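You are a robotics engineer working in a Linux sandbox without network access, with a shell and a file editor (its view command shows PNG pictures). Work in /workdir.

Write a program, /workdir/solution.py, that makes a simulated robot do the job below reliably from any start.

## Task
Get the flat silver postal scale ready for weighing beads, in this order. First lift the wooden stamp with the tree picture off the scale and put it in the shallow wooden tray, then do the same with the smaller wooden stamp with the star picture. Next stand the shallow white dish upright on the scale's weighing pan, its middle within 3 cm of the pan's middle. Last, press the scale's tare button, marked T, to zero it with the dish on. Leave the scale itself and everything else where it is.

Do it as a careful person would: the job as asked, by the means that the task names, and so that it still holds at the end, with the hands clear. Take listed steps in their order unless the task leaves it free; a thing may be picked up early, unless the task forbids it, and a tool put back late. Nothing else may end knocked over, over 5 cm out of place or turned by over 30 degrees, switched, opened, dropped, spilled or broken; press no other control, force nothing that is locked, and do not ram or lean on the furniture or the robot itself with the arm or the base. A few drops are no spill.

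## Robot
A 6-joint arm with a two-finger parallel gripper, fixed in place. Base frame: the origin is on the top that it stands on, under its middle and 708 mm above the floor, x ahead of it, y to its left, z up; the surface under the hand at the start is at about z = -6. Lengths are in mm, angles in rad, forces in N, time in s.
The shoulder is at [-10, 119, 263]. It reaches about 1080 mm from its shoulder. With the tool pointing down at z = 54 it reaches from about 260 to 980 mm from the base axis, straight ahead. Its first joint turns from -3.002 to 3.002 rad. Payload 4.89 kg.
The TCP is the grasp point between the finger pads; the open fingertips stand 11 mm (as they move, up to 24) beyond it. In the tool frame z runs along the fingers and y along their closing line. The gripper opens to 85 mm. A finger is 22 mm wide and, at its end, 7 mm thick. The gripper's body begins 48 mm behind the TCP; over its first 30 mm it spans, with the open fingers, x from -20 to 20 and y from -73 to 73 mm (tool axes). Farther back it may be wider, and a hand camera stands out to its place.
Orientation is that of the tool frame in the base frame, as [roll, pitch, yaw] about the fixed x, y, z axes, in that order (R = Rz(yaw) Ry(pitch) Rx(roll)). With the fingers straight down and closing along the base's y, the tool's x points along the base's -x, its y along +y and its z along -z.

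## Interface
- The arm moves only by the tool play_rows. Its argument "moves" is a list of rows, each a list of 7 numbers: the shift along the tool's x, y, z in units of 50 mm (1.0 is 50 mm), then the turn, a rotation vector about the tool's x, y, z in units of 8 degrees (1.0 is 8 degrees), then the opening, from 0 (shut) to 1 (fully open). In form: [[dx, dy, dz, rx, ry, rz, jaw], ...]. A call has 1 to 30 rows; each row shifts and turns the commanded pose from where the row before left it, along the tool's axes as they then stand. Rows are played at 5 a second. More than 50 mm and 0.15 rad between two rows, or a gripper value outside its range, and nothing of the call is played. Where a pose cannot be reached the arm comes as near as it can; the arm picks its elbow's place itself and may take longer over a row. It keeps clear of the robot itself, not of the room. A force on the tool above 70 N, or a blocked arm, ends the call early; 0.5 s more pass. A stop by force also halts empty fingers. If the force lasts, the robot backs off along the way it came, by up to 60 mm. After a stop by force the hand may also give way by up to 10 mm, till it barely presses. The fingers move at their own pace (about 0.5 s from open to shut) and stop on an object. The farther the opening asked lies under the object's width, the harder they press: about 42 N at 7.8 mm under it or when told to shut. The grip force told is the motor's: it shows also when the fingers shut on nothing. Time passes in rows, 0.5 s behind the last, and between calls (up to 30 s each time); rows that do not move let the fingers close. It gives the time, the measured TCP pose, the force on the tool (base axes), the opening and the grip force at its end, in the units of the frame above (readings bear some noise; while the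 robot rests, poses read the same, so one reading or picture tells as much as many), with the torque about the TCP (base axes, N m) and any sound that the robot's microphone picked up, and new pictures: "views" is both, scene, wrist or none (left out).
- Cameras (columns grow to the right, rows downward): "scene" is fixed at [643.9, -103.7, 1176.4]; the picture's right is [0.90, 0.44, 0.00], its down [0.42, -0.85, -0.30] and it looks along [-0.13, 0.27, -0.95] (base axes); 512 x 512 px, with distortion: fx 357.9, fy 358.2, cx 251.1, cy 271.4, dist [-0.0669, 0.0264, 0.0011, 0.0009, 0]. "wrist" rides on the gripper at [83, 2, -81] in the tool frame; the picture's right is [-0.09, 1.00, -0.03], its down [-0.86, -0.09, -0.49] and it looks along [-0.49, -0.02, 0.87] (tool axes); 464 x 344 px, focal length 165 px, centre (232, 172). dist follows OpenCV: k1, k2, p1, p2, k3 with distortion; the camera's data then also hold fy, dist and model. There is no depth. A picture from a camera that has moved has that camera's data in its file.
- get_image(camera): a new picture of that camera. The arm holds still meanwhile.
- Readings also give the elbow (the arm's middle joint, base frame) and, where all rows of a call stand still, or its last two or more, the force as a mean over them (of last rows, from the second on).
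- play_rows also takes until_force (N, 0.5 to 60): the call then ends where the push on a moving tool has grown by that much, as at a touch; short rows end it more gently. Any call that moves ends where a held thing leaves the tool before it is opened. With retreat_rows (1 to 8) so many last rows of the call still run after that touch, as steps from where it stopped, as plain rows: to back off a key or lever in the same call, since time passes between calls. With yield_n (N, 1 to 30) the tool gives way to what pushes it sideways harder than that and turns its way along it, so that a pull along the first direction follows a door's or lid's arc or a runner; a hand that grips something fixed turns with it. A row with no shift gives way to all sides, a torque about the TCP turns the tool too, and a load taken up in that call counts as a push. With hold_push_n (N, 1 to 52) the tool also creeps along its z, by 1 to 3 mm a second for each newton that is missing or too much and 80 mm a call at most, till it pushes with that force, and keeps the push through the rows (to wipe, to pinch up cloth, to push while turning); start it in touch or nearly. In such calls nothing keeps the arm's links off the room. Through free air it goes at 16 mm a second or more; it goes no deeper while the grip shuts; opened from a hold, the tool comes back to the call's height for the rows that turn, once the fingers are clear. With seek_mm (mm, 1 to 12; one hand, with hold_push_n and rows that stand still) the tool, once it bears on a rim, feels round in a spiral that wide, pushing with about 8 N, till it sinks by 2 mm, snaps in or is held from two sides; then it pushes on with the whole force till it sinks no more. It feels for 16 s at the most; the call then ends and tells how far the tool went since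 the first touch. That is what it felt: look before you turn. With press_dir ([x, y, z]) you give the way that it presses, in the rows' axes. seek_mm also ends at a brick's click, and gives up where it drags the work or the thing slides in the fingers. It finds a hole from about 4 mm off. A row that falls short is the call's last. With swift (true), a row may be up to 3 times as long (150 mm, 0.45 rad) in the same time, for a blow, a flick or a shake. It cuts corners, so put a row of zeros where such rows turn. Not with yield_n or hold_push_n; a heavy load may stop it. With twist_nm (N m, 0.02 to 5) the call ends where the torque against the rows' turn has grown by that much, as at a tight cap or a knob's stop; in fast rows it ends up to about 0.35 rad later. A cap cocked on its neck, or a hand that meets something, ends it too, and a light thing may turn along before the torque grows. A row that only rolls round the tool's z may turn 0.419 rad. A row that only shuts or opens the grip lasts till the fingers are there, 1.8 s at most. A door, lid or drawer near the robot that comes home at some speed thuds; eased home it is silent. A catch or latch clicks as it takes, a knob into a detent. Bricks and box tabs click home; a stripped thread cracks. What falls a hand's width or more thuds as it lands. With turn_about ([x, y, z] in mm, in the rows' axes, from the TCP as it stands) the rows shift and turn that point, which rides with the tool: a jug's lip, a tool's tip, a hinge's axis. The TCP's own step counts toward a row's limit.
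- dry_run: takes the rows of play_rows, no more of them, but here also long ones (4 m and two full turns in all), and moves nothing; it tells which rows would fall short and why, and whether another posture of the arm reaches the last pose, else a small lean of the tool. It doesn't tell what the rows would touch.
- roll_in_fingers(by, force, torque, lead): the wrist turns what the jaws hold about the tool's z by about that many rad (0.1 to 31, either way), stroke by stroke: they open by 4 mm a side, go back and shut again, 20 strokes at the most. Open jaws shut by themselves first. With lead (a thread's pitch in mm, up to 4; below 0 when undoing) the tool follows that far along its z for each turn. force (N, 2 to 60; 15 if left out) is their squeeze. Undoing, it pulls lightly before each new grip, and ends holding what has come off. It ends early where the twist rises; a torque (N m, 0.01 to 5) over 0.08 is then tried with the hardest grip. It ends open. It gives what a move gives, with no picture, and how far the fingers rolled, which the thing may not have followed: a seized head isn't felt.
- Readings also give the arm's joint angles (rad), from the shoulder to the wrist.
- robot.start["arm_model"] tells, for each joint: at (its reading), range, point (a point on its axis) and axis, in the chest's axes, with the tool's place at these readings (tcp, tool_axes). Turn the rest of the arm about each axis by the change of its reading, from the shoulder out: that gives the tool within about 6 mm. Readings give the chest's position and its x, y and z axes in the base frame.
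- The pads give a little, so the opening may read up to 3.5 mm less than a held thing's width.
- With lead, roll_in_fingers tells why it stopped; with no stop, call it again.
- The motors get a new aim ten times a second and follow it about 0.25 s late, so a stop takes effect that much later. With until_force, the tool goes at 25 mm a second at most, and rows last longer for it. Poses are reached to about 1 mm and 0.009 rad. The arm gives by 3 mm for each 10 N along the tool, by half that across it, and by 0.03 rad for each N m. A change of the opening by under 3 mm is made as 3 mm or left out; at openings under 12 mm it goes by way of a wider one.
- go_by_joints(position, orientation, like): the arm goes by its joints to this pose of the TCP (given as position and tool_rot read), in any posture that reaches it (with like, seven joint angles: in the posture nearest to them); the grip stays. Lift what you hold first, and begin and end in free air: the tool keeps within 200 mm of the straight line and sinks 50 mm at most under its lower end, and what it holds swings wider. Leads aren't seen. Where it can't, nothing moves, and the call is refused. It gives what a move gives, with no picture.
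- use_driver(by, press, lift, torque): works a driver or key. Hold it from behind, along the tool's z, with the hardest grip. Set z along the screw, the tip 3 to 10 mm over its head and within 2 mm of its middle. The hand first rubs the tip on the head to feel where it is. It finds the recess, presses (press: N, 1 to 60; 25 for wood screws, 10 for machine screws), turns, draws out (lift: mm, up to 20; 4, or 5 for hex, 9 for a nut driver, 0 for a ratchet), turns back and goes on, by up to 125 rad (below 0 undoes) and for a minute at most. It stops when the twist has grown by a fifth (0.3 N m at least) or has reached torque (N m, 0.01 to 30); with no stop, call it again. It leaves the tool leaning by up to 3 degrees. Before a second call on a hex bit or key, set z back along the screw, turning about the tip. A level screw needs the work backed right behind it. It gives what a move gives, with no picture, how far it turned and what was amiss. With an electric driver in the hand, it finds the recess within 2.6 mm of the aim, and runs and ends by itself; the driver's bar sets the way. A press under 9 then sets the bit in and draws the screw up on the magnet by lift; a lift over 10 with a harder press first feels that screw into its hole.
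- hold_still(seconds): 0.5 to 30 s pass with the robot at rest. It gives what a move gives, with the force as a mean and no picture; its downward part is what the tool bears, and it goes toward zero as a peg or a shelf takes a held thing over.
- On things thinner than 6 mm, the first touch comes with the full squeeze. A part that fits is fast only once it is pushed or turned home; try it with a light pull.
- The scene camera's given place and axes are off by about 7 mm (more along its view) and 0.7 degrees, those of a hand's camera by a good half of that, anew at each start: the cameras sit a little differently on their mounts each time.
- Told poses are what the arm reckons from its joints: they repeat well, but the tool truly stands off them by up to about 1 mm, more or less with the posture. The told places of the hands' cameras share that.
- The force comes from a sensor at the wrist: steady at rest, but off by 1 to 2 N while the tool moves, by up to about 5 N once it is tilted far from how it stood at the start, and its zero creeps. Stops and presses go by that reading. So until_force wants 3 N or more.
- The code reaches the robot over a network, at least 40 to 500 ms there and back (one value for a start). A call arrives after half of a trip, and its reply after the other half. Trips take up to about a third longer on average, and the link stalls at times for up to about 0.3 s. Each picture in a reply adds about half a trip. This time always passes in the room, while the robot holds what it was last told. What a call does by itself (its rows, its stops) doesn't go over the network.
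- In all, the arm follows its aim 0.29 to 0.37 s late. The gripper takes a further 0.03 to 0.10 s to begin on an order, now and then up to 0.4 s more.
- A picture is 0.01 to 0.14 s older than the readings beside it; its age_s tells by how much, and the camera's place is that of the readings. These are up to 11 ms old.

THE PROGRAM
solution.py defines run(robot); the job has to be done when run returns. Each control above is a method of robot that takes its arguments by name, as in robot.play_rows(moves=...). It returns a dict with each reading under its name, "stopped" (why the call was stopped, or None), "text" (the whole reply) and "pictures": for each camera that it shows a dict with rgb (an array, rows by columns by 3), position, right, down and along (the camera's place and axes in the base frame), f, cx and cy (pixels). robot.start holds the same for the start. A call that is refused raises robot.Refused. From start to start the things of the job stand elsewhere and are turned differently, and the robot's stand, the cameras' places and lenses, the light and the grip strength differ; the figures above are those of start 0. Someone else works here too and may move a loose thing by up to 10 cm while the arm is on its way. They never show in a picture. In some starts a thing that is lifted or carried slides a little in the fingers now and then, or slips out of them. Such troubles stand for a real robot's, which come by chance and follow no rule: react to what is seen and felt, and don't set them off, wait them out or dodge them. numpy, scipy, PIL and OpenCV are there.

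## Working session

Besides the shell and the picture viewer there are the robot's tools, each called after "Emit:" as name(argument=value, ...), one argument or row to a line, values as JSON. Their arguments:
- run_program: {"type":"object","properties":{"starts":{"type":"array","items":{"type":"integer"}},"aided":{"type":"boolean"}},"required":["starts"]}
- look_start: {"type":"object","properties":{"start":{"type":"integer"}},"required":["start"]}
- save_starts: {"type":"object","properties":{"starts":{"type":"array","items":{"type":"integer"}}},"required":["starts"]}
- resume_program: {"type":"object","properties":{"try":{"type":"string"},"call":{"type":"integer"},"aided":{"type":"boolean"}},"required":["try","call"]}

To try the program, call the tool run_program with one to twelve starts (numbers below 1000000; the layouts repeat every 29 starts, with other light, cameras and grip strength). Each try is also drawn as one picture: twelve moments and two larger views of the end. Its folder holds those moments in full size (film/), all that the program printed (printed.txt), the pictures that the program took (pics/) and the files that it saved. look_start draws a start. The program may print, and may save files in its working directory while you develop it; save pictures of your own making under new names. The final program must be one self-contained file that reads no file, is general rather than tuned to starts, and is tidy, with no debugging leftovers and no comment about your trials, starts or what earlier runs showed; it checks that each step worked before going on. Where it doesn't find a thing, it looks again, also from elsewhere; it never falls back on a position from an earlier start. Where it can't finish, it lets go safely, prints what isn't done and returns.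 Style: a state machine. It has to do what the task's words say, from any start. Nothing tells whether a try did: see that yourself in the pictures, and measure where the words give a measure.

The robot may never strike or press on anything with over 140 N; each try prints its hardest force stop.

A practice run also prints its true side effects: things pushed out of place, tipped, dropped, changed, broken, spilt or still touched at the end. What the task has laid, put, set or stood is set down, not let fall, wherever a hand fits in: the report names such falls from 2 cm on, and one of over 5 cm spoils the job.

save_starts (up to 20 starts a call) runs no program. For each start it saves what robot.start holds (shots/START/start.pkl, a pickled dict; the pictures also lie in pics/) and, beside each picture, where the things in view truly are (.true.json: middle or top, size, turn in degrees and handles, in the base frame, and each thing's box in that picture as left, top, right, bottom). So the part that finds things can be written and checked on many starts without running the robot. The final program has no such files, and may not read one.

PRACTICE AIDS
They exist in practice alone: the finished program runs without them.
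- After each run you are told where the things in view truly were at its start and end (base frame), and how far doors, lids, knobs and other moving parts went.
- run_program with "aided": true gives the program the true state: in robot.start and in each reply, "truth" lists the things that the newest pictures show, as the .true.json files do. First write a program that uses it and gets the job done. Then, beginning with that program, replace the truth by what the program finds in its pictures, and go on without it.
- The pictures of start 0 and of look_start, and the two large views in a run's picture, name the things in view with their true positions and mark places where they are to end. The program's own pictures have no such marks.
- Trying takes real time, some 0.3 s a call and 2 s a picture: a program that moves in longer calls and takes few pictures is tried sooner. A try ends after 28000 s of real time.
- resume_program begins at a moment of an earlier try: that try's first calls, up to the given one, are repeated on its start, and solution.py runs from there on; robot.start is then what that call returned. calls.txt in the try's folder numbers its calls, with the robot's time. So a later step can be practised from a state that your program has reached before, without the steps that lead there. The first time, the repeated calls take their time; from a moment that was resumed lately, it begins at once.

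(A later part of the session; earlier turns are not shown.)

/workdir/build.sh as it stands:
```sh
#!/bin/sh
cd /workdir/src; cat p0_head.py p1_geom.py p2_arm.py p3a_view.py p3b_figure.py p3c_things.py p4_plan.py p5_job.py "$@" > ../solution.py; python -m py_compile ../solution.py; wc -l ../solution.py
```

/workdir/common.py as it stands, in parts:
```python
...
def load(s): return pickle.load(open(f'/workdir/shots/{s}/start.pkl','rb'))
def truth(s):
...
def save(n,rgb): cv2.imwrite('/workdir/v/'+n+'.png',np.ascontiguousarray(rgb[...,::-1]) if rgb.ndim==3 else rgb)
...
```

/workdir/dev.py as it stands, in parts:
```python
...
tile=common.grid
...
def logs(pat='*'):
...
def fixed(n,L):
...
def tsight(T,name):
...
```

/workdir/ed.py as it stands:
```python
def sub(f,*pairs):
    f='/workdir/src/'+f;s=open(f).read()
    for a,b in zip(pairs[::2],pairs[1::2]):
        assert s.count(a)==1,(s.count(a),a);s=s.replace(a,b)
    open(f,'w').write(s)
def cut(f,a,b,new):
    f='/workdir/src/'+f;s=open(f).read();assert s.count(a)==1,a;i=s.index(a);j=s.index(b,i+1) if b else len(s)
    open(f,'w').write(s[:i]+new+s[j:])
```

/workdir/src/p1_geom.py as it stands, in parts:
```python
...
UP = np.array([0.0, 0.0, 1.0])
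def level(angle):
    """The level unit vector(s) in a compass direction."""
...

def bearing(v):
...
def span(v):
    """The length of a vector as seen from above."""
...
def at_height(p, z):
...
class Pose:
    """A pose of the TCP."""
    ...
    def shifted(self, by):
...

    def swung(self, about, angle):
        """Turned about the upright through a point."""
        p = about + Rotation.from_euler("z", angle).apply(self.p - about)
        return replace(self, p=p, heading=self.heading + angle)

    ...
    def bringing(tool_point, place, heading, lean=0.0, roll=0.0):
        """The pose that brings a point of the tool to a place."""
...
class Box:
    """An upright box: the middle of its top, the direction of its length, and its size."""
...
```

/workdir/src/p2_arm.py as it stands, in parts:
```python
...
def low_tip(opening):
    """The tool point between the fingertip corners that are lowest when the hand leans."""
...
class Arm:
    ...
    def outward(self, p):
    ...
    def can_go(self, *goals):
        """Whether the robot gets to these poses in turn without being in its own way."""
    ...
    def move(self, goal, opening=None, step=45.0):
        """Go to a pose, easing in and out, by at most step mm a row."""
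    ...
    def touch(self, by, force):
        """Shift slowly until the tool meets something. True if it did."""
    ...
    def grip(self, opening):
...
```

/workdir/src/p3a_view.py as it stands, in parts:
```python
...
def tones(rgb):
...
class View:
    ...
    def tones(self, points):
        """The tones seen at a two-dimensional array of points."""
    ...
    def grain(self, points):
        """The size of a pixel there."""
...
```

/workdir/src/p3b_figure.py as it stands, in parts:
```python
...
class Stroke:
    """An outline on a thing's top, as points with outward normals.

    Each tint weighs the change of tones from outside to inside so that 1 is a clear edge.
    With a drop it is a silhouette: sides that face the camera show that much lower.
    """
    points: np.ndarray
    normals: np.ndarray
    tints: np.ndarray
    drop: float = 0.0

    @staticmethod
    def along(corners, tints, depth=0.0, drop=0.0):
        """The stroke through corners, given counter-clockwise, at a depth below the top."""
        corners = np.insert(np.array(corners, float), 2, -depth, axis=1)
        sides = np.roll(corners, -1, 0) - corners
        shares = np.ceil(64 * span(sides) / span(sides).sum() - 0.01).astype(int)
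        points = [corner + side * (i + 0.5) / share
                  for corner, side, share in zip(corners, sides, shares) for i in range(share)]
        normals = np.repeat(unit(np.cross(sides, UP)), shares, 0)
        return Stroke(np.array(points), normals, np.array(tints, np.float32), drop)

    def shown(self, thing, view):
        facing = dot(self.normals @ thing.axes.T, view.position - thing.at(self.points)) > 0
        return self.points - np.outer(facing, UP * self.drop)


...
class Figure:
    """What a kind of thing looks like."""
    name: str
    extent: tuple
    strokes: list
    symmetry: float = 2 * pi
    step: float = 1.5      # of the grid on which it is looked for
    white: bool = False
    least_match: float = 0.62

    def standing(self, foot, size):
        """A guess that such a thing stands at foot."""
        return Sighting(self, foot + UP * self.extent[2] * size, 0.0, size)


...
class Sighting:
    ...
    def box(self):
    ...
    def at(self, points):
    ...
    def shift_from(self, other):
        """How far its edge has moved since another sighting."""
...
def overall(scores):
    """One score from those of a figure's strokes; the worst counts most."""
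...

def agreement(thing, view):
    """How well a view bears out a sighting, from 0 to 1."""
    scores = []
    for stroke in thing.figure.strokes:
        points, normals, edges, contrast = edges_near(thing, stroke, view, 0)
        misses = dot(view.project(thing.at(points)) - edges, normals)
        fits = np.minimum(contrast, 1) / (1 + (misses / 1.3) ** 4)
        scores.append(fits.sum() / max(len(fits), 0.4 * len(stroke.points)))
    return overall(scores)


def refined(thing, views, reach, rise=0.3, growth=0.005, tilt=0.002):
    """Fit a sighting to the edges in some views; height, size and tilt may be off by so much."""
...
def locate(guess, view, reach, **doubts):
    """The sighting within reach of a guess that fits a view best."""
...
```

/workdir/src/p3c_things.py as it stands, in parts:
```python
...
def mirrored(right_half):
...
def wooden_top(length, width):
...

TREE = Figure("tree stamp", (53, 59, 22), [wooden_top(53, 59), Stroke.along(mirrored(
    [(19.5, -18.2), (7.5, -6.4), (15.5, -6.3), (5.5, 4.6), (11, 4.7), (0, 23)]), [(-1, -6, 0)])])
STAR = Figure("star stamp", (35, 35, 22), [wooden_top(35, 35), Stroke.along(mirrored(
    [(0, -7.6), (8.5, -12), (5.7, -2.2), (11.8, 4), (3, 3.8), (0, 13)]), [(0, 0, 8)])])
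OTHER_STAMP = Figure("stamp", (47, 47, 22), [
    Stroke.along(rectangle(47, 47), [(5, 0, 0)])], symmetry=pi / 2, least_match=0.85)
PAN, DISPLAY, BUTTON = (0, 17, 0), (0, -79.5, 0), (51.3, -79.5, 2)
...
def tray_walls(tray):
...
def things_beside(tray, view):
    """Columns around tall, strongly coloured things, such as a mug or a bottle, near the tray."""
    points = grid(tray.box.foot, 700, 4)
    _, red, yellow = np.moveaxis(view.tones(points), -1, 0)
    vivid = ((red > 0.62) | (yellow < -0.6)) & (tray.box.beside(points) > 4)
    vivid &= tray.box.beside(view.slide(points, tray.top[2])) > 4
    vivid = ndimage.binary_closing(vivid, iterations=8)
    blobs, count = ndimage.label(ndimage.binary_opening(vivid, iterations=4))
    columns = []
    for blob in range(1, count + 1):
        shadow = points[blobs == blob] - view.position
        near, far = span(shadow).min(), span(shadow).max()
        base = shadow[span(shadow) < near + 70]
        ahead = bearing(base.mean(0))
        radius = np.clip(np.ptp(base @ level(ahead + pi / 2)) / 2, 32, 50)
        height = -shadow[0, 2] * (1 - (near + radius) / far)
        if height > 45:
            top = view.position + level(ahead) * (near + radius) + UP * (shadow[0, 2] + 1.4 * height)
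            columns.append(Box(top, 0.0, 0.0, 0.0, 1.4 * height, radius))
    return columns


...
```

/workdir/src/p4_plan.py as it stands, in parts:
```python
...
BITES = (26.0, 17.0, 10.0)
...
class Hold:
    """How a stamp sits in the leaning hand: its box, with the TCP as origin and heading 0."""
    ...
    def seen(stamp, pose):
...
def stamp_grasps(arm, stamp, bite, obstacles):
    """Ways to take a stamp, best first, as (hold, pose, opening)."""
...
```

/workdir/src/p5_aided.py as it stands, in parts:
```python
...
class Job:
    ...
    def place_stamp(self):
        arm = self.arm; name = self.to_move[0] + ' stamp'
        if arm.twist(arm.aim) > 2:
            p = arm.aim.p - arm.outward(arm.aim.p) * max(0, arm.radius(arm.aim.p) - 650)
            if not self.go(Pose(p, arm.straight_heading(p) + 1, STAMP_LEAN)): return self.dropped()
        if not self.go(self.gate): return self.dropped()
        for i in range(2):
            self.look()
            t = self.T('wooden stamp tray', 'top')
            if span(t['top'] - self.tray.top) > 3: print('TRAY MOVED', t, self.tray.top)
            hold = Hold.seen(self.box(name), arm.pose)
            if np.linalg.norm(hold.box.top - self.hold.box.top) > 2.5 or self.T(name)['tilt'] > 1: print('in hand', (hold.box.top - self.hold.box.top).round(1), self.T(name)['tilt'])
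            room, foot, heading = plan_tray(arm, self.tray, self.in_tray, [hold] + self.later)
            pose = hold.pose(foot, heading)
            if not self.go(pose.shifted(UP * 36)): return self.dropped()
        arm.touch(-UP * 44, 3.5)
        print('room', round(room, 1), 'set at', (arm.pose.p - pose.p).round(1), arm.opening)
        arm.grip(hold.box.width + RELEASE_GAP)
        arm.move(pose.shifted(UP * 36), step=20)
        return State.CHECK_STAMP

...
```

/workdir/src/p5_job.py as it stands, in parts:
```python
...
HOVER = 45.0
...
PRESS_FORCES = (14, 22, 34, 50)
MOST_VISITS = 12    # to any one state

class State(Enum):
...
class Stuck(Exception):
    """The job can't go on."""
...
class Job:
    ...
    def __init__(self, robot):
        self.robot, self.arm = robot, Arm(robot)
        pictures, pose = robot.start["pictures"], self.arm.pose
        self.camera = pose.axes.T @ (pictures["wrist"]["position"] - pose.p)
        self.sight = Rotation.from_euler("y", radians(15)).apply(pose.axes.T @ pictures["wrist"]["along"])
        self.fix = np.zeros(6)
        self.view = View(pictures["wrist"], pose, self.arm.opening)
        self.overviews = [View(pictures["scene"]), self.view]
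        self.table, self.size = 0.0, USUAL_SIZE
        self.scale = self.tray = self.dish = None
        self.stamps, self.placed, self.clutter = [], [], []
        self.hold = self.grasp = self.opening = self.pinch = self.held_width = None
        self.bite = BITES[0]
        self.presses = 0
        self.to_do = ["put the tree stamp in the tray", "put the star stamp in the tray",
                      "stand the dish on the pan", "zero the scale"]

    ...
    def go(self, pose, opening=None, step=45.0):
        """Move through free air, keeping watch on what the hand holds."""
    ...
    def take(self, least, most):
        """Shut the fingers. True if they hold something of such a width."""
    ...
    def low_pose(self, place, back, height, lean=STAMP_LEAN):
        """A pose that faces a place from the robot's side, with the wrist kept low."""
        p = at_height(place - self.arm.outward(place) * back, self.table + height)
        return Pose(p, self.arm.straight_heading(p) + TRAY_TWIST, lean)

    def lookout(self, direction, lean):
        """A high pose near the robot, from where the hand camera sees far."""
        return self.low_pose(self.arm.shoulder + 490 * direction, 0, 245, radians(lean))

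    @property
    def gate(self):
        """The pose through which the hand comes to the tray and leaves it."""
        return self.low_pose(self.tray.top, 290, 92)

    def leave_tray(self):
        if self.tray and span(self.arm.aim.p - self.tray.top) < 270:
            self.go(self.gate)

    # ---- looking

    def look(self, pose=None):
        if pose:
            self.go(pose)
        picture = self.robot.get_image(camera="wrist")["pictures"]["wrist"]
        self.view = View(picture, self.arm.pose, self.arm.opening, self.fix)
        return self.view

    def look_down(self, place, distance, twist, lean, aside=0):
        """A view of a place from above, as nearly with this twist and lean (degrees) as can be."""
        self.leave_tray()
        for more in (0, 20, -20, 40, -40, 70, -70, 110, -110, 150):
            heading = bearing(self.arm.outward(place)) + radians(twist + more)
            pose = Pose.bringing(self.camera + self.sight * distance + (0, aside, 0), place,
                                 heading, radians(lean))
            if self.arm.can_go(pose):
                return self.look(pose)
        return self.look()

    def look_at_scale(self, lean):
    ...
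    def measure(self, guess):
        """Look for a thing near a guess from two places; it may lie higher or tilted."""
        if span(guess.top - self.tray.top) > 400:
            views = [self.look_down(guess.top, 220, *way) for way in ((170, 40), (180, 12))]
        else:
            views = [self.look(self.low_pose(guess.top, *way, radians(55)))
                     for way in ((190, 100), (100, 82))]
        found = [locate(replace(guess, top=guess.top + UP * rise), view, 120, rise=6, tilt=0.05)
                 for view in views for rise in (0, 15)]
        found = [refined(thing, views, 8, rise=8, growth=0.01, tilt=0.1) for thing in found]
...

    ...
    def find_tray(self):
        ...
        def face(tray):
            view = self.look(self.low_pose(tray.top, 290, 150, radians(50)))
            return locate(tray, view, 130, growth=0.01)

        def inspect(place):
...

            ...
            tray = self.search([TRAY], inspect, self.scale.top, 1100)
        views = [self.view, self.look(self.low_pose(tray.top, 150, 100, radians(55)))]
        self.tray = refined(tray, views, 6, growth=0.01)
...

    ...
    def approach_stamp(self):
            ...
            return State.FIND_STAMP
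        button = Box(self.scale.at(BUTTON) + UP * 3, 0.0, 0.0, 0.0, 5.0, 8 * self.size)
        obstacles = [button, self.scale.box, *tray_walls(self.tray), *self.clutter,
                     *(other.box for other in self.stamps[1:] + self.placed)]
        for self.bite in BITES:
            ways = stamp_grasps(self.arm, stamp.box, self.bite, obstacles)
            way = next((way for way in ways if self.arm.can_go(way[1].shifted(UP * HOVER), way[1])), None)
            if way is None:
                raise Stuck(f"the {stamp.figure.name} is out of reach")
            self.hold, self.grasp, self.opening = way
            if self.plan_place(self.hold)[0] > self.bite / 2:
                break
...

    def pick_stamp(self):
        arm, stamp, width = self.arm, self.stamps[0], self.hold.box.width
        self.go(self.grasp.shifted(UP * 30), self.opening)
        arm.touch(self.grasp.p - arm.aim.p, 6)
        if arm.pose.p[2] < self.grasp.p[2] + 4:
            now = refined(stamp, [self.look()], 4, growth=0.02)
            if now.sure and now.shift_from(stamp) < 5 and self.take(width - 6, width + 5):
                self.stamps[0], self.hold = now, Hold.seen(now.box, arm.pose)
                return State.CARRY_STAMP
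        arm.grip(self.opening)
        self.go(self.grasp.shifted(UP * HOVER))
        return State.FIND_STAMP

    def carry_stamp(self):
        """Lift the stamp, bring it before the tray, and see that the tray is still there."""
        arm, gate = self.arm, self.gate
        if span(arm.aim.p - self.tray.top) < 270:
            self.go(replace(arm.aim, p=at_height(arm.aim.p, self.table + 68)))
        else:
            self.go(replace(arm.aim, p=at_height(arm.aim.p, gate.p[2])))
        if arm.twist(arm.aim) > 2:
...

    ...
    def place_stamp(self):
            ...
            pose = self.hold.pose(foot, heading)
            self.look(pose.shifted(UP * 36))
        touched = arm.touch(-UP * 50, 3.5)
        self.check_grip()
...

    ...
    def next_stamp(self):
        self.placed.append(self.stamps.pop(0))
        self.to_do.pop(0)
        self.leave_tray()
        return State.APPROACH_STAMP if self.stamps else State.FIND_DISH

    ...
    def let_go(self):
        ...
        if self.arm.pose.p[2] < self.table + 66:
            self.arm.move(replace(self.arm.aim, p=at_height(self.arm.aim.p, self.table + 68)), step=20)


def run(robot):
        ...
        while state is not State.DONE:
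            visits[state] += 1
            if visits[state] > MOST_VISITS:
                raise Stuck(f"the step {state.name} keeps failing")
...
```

View /workdir/v/a.png

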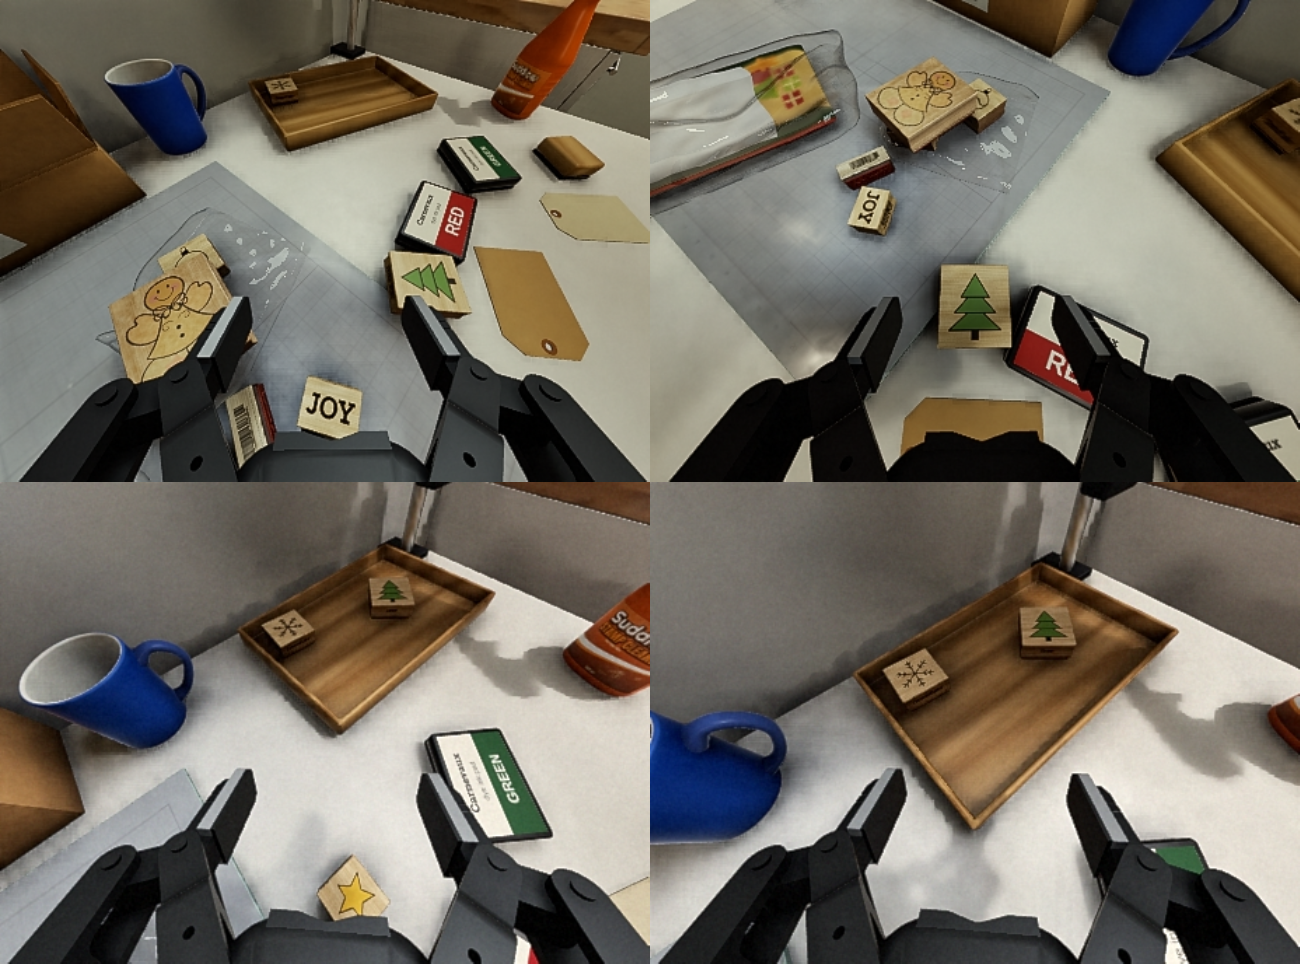

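```bash
cd /workdir && grep -l AFTER_SLIP runs/*/notes.txt; sed -n 8,58p runs/016_start6/notes.txt | grep -v '#[0-9]* [ts]' | cut -c1-150; cat > t_ink.py <<'E'
from dev import *
warnings.simplefilter('ignore')
def ink(thing,view):
    border,emblem=thing.figure.strokes
    inner,outer=(np.nanmedian(view.tones(thing.at(share*s.points)[None])[0],0) for share,s in ((0.45,emblem),(0.87,border)))
    return (inner-outer)@emblem.tints[0],inner-outer
R={'tree':[],'star':[]};F={'tree':[],'star':[]}
for n,L in list(logs('01[2-5]*')):
    W=fixed(n,L)
    for l in W:
        if l['label'] not in ('APPROACH_STAMP','CHECK_STAMP','PICK_STAMP','PLACE_STAMP','FIND_TRAY'): continue
        for k in R:
            if k+' stamp' not in l['fresh']: continue
            try: t=tsight(l['truth'],k)
            except KeyError: continue
            if l['v'].grain(t.top)>2.2: continue
            s=refined(t,[l['v']],3,rise=2,tilt=0.05)
            if s.sure: R[k].append((s.match,ink(s,l['v'])[0],*ink(s,l['v'])[1]))
    l=[l for l in W if l['label']=='FIND_TRAY']
    for e in l[-2:]:
        tr=tsight(e['truth'],'tray')
        for k,fig in (('tree',TREE),('star',STAR)):
            for rise in (0,15):
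              for back in (0,250):
                s=locate(fig.standing(tr.box.foot+UP*(3+rise)-level(bearing(tr.top))*back,tr.size),e['v'],140,rise=6,tilt=0.05)
                if s.match>0.5: F[k].append((s.match,ink(s,e['v'])[0],*ink(s,e['v'])[1]))
for k in R:
    print(k,len(R[k]));print(np.nanpercentile(R[k],[0,1,5,50,100],axis=0));a=np.array(F[k]).reshape(-1,5);print('false',len(a));print(a[np.argsort(-a[:,0])][:12])
E
time python t_ink.py
```

```text
runs/016_start11/notes.txt
runs/016_start12/notes.txt
runs/016_start13/notes.txt
runs/016_start3/notes.txt
runs/016_start6/notes.txt
runs/016_start9/notes.txt
 = tray m0.93 t0 err -2.2 -1.4 -0.1 y0.4 k0.995 clutter [(146, 38), (89, 50), (22, 0), (22, 0)]
   room 20.0 z 28.0
   reply heard=None stopped=None z=39.5 F=[ 2. -0.  1.] w=70.0
INJECT tree
 = tree  m0.90 t5/5 err -0.8 -1.0 0.4 y-0.5 k0.991
   room 20.0 z 28.0
   reply heard=None stopped=None z=24.0 F=[3. 0. 1.] w=69.2
   reply heard=None stopped=stopped in row 4: the held thing left th z=86.0 F=[2. 0. 1.] w=7.6
 = tree  m0.90 t2/1 err -0.7 -0.2 0.3 y0.1 k0.991
   room 20.0 z 28.0
   reply heard=None stopped=None z=23.6 F=[ 2. -0.  1.] w=69.6
tree 165
[[ 0.73  1.68 -1.01 -0.56  0.01]
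 [ 0.74  1.95 -1.   -0.55  0.01]
 [ 0.78  2.23 -0.9  -0.52  0.04]
 [ 0.92  3.04 -0.63 -0.4   0.19]
 [ 0.98  4.34 -0.32 -0.22  0.64]]
false 3
[[ 0.54  1.35 -0.34 -0.17 -0.17]
 [ 0.54  0.78 -0.24 -0.09 -0.09]
 [ 0.5   1.54 -0.49 -0.17 -0.09]]
star 145
[[ 0.73 -2.   -1.07 -0.15 -0.25]
 [ 0.8   4.19 -0.52  0.07  0.52]
 [ 0.83  4.28 -0.38  0.07  0.53]
 [ 0.89  5.57 -0.2   0.11  0.7 ]
 [ 0.94 12.67  0.1   0.17  1.58]]
false 72
[[ 0.82  1.12 -0.38  0.04  0.14]
 [ 0.82  1.17 -0.35  0.04  0.15]
 [ 0.8   2.5  -0.59  0.07  0.31]
 [ 0.8   0.97 -0.34  0.04  0.12]
 [ 0.8   1.12 -0.32  0.03  0.14]
 [ 0.79  1.02 -0.31  0.02  0.13]
 [ 0.78  1.31 -0.52  0.05  0.16]
 [ 0.78  0.98 -0.31  0.04  0.12]
 [ 0.77  0.96 -0.33  0.04  0.12]
 [ 0.77  0.73 -0.25  0.03  0.09]
 [ 0.77  1.25 -0.44  0.06  0.16]
 [ 0.76  0.68 -0.26  0.03  0.08]]
real	3m21.647s
user	3m20.154s
sys	0m1.624s
```

```bash
cd /workdir && python - <<'E'
from dev import *
for s in range(29):
    T=truth(s)
    for f in glob.glob(f'runs/*_start{s}/log.pkl'):
        L=pickle.load(open(f,'rb'))
        try:
            for (n,_),t in L[-1]['truth'].items():
                if n in('wooden stamp tray','postal scale pan'): T.setdefault(n,t)
        except Exception: pass
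    g=lambda n: np.array(T[n].get('top') or T[n].get('centre'))[:2] if n in T else np.array([np.nan]*2)
    sc,tr,d=g('postal scale pan'),g('wooden stamp tray'),g('bead dish')
    print(s,sc,tr,d,np.linalg.norm([sc-tr,d-tr,sc,tr],axis=1).round())
save('a',tile([load(s)['pictures']['scene']['rgb'] for s in (3,9,14,16,17,24)],3))
E
```

```text
0 [712.  14.] [921. 600.] [338. -65.] [ 622.  884.  712. 1099.]
1 [ 513. -442.] [1108. -139.] [ 188. -250.] [ 668.  927.  677. 1117.]
2 [ 493. -415.] [1103. -112.] [ 294. -353.] [ 681.  844.  644. 1109.]
3 [ 490. -299.] [977.  56.] [ 301. -227.] [603. 733. 574. 979.]
4 [574.  60.] [753. 752.] [343. -54.] [ 715.  904.  577. 1064.]
5 [ 482. -372.] [1019.  -70.] [ 257. -197.] [ 616.  773.  609. 1021.]
6 [ 428. -346.] [1039.  -21.] [ 166. -285.] [ 692.  912.  550. 1039.]
7 [ 546. -376.] [1197.   -7.] [ 286. -159.] [ 748.  924.  663. 1197.]
8 [ 364. -419.] [1024. -158.] [ 183. -309.] [ 710.  854.  555. 1036.]
9 [ 429. -355.] [1051.  -32.] [ 168. -285.] [ 701.  919.  557. 1051.]
10 [ 571. -419.] [1159.  -64.] [ 240. -278.] [ 687.  944.  708. 1161.]
11 [ 521. -408.] [1118. -113.] [ 233. -279.] [ 666.  900.  662. 1124.]
12 [ 592. -361.] [1128.  -43.] [ 277. -183.] [ 623.  862.  693. 1129.]
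13 [ 463. -491.] [1087. -247.] [ 300. -396.] [ 670.  801.  675. 1115.]
14 [ 450. -327.] [1027.  -21.] [ 266. -283.] [ 653.  805.  556. 1027.]
15 [498.  89.] [799. 808.] [341.  18.] [ 779.  913.  506. 1136.]
16 [ 499. -409.] [1127. -146.] [ 310. -199.] [ 681.  819.  645. 1136.]
17 [ 444. -442.] [1006. -208.] [ 336. -334.] [ 609.  682.  626. 1027.]
18 [ 582. -386.] [1186.   21.] [ 240. -280.] [ 728.  993.  698. 1186.]
19 [769.  26.] [967. 665.] [ 333. -118.] [ 669. 1007.  769. 1174.]
20 [494.  34.] [836. 625.] [207. 117.] [ 683.  809.  495. 1044.]
21 [ 529. -426.] [1066. -136.] [ 154. -196.] [ 610.  914.  679. 1075.]
22 [ 884. -245.] [1104.  404.] [ 441. -244.] [ 685.  927.  917. 1176.]
23 [ 582. -496.] [1177. -193.] [ 357. -209.] [ 668.  820.  765. 1193.]
24 [698. -15.] [934. 584.] [360.  55.] [ 644.  781.  698. 1102.]
25 [ 472. -400.] [1062. -145.] [ 275. -313.] [ 643.  805.  619. 1072.]
26 [ 510. -472.] [1111. -102.] [ 300. -245.] [ 706.  824.  695. 1116.]
27 [ 457. -396.] [1063. -109.] [ 240. -270.] [ 671.  839.  605. 1069.]
28 [ 495. -325.] [1067.  -23.] [ 238. -241.] [ 647.  857.  592. 1067.]
```

View /workdir/v/a.png

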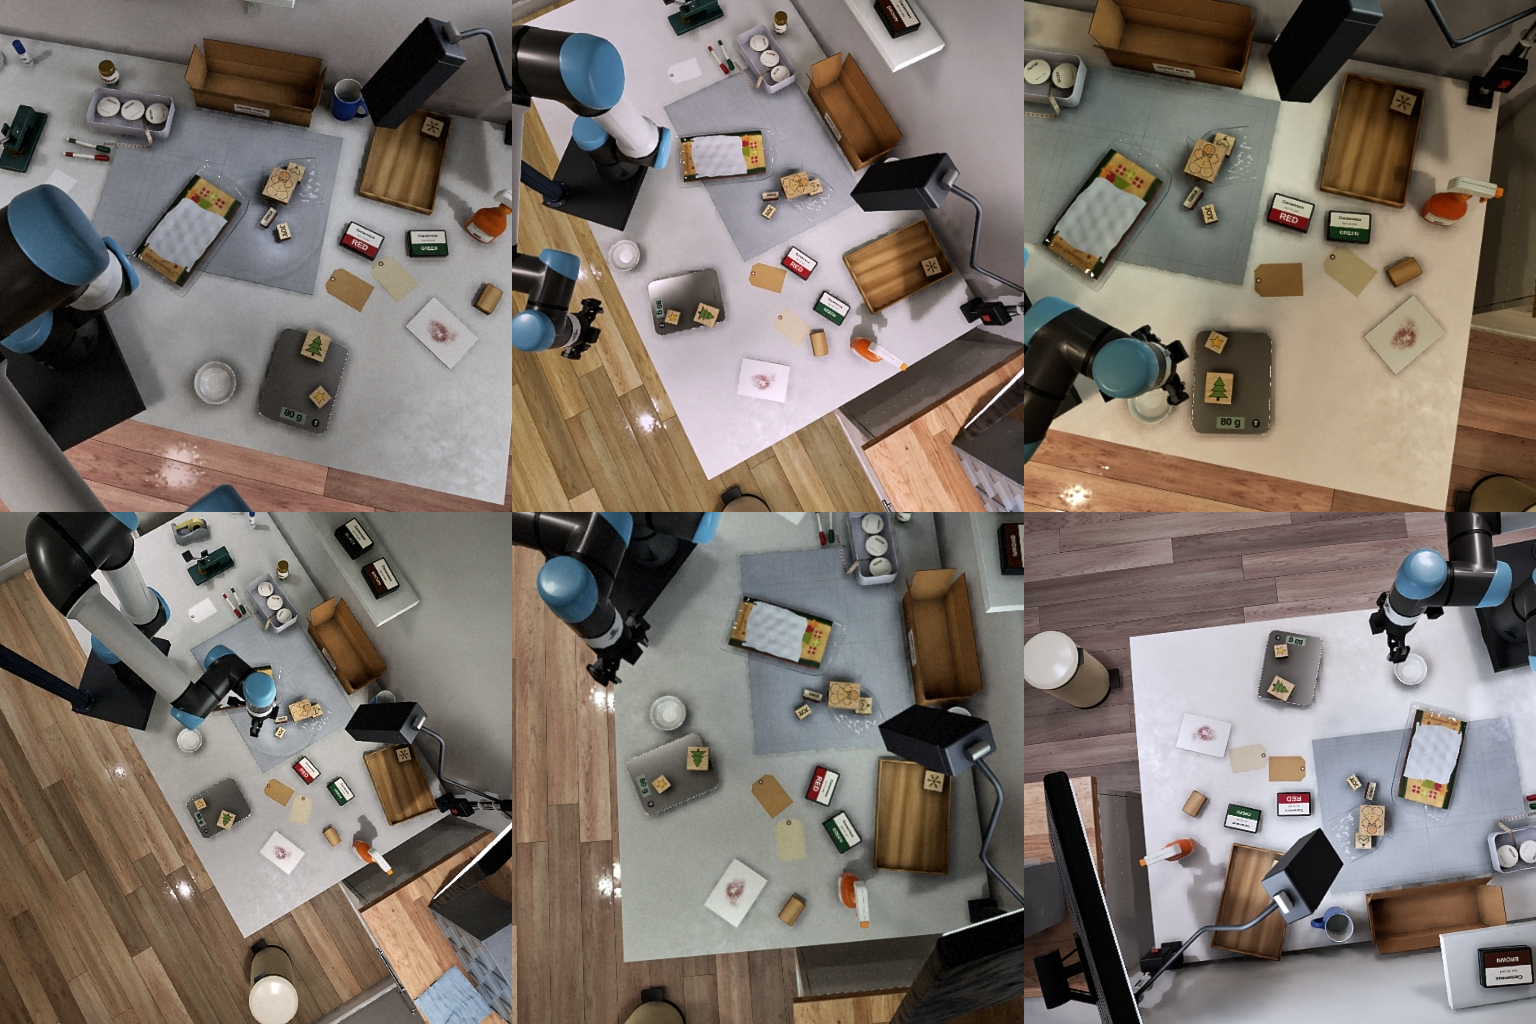

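```bash
cd /workdir && python - <<'E'
from ed import *
sub('p3b_figure.py',
'''    white: bool = False
    least_match''','''    white: bool = False
    ink: tuple = None      # the tint that fills the second stroke, against the rest of the top
    least_match''',
'''def agreement(thing, view):''','''def inked(thing, view):
    """How clearly a stamp's picture has the right colour, from 0 to 1."""
    wood, picture = (view.tones(thing.at([share * stroke.points]))[0] @ thing.figure.ink
                     for share, stroke in zip((0.87, 0.45), thing.figure.strokes))
    if np.isnan(wood).all() or np.isnan(picture).all():
        return 0.0
    return np.clip(np.nanmedian(picture) - np.nanmedian(wood), 0, 1)


def agreement(thing, view):''',
'''    return overall(scores)


def refined''','''    return overall(scores) * (inked(thing, view) if thing.figure.ink else 1)


def refined''')
cut('p3c_things.py','TREE = Figure','OTHER_STAMP =','''TREE_PICTURE = mirrored([(19.5, -18.2), (7.5, -6.4), (15.5, -6.3), (5.5, 4.6), (11, 4.7), (0, 23)])
STAR_PICTURE = mirrored([(0, -7.6), (8.5, -12), (5.7, -2.2), (11.8, 4), (3, 3.8), (0, 13)])
TREE = Figure("tree stamp", (53, 59, 22), [
    wooden_top(53, 59), Stroke.along(TREE_PICTURE, [(-1, -6, 0)])], ink=(-0.5, -4, 0))
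STAR = Figure("star stamp", (35, 35, 22), [
    wooden_top(35, 35), Stroke.along(STAR_PICTURE, [(0, 0, 8)])], ink=(1, 0, 3))
''')
sub('p5_job.py',
'''    def look(self, pose=None):
        if pose:
            self.go(pose)
''','''    def look(self, *poses):
        """A view from the first of these poses that the arm can get to, else from where it is."""
        pose = next(filter(self.arm.can_go, poses), None)
        if pose:
            self.go(pose)
''',
'''        for more in (0, 20, -20, 40, -40, 70, -70, 110, -110, 150):
            heading = bearing(self.arm.outward(place)) + radians(twist + more)
            pose = Pose.bringing(self.camera + self.sight * distance + (0, aside, 0), place,
                                 heading, radians(lean))
            if self.arm.can_go(pose):
                return self.look(pose)
        return self.look()
''','''        focus = self.camera + self.sight * distance + (0, aside, 0)
        heading = bearing(self.arm.outward(place)) + radians(twist)
        return self.look(*(Pose.bringing(focus, place, heading + radians(more), radians(lean))
                           for more in (0, 20, -20, 40, -40, 70, -70, 110, -110, 150)))

    def look_across(self, place, back, height, lean=55):
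        """A view of a place from the robot's side, steeper if the place is too near for that."""
        return self.look(*(self.low_pose(place, share * back, height, share * radians(lean))
                           for share in (1, 0.75, 0.5, 0.25)))
''',
'''        if span(guess.top - self.tray.top) > 400:
            views = [self.look_down(guess.top, 220, *way) for way in ((170, 40), (180, 12))]
        else:
            views = [self.look(self.low_pose(guess.top, *way, radians(55)))
                     for way in ((190, 100), (100, 82))]
''','''        if self.has_headroom(guess.top):
            views = [self.look_down(guess.top, 220, *way) for way in ((170, 40), (180, 12))]
        else:
            views = [self.look_across(guess.top, *way) for way in ((190, 100), (100, 82))]
''',
'''    def leave_tray(self):''','''    def has_headroom(self, place):
        """Whether the wrist may swing high there, clear of what hangs over the tray's corner."""
        return span(place - self.tray.top) > 520

    def leave_tray(self):''',
'''            view = self.look(self.low_pose(tray.top, 290, 150, radians(50)))
            return locate(tray, view, 130, growth=0.01)''','''            return locate(tray, self.look_across(tray.top, 290, 150, 50), 130, growth=0.01)''',
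'''self.look(self.low_pose(tray.top, 150, 100, radians(55)))]''','''self.look_across(tray.top, 150, 100)]''',
'''            self.look(pose.shifted(UP * 36))
''','''            self.go(pose.shifted(UP * 36))
            self.look()
''',
'''self.stamps, self.placed, self.clutter = [], [], []''','''self.stamps, self.placed, self.clutter, self.felt = [], [], [], []''',
'''*tray_walls(self.tray), *self.clutter,
''','''*tray_walls(self.tray), *self.clutter, *self.felt,
''',
'''        for self.bite in BITES:
            ways = stamp_grasps(self.arm, stamp.box, self.bite, obstacles)
            way = next((way for way in ways if self.arm.can_go(way[1].shifted(UP * HOVER), way[1])), None)
            if way is None:
                raise Stuck(f"the {stamp.figure.name} is out of reach")
            self.hold, self.grasp, self.opening = way
''','''        most_twist = 2 * pi if self.has_headroom(stamp.top) else 2.3
        for self.bite in BITES:
            for way in stamp_grasps(self.arm, stamp.box, self.bite, obstacles, most_twist):
                self.hold, self.grasp, self.opening = way
                if self.arm.can_go(self.grasp.shifted(UP * HOVER), self.grasp):
                    break
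            else:
                raise Stuck(f"the {stamp.figure.name} is out of reach")
''',
'''        self.to_do.pop(0)
''','''        self.to_do.pop(0)
        self.felt.clear()
''',
'''            visits[state] += 1
            if visits[state] > MOST_VISITS:''','''            visits[state, len(job.to_do)] += 1
            if visits[state, len(job.to_do)] > MOST_VISITS:''',
'''MOST_VISITS = 12    # to any one state''','''MOST_VISITS = 10    # to any one state for any one part of the job''',
'''            self.go(replace(arm.aim, p=at_height(arm.aim.p, self.table + 68)))
        else:
            self.go(replace(arm.aim, p=at_height(arm.aim.p, gate.p[2])))''','''            self.go(arm.aim.raised_to(self.tray.top[2] + 14 - self.hold.box.foot[2]))
        else:
            self.go(arm.aim.raised_to(gate.p[2]))''',
'''self.arm.move(replace(self.arm.aim, p=at_height(self.arm.aim.p, self.table + 68)), step=20)''','''self.arm.move(self.arm.aim.raised_to(self.table + 68), step=20)''')
cut('p5_job.py','    def pick_stamp','    def carry_stamp','''    def pick_stamp(self):
        """Lower the fingers beside the stamp and shut them. Note where something is in the way."""
        arm, stamp, width = self.arm, self.stamps[0], self.hold.box.width
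        self.go(self.grasp.shifted(UP * 30), self.opening)
        if arm.touch(self.grasp.p - arm.aim.p, 6):
            self.go(arm.aim.shifted(UP * 2))
        now = refined(stamp, [self.look()], 4, growth=0.02)
        if now.sure and now.shift_from(stamp) < 5:
            if arm.pose.p[2] < self.grasp.p[2] + 12 and self.take(width - 6, width + 5):
                self.stamps[0], self.hold = now, Hold.seen(now.box, arm.pose)
                return State.CARRY_STAMP
            tips = low_tip(self.opening) + np.outer((-1, 1), (0, self.opening / 2 + 4, 0))
            self.felt += [Box.column(arm.pose.p + arm.pose.axes @ tip, 5) for tip in tips]
        arm.grip(self.opening)
        self.go(self.grasp.shifted(UP * HOVER))
        return State.FIND_STAMP

''')
sub('p5_job.py','Box(self.scale.at(BUTTON) + UP * 3, 0.0, 0.0, 0.0, 5.0, 8 * self.size)','Box.column(self.scale.at(BUTTON) + UP * 3, 8 * self.size)')
sub('p3c_things.py','''            top = view.position + level(ahead) * (near + radius) + UP * (shadow[0, 2] + 1.4 * height)
            columns.append(Box(top, 0.0, 0.0, 0.0, 1.4 * height, radius))''','''            foot = view.position + level(ahead) * (near + radius) + UP * shadow[0, 2]
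            columns.append(Box.column(foot + UP * 1.4 * height, radius))''')
sub('p1_geom.py','''    @property
    def foot(self):''','''    @staticmethod
    def column(top, radius):
        """A round obstacle that reaches up to top."""
        return Box(top, 0.0, 0.0, 0.0, 0.0, radius)

    @property
    def foot(self):''')
cut('p1_geom.py','    def swung','    @staticmethod\n    def bringing','''    def raised_to(self, z):
        return replace(self, p=at_height(self.p, z))

''')
E
grep -n swung src/p[0-5]*_[a-z]*.py | grep -v aided; ./build.sh p9_log.py p9_drop.py
sed -i 's/^def ink(thing,view):/def ink(thing,view):\n    return inked(thing,view),(0,0,0)/' t_ink.py; sed -i "s/list(logs('01\[2-5\]\*'))/list(logs('01[2-5]*'))[::2]/" t_ink.py; python t_ink.py
```

```text
1497 ../solution.py
tree 82
[[0.73 1.   0.   0.   0.  ]
 [0.74 1.   0.   0.   0.  ]
 [0.78 1.   0.   0.   0.  ]
 [0.92 1.   0.   0.   0.  ]
 [0.97 1.   0.   0.   0.  ]]
false 1
[[0.54 1.   0.   0.   0.  ]]
star 76
[[0.8  1.   0.   0.   0.  ]
 [0.8  1.   0.   0.   0.  ]
 [0.83 1.   0.   0.   0.  ]
 [0.89 1.   0.   0.   0.  ]
 [0.94 1.   0.   0.   0.  ]]
false 0
[]
```

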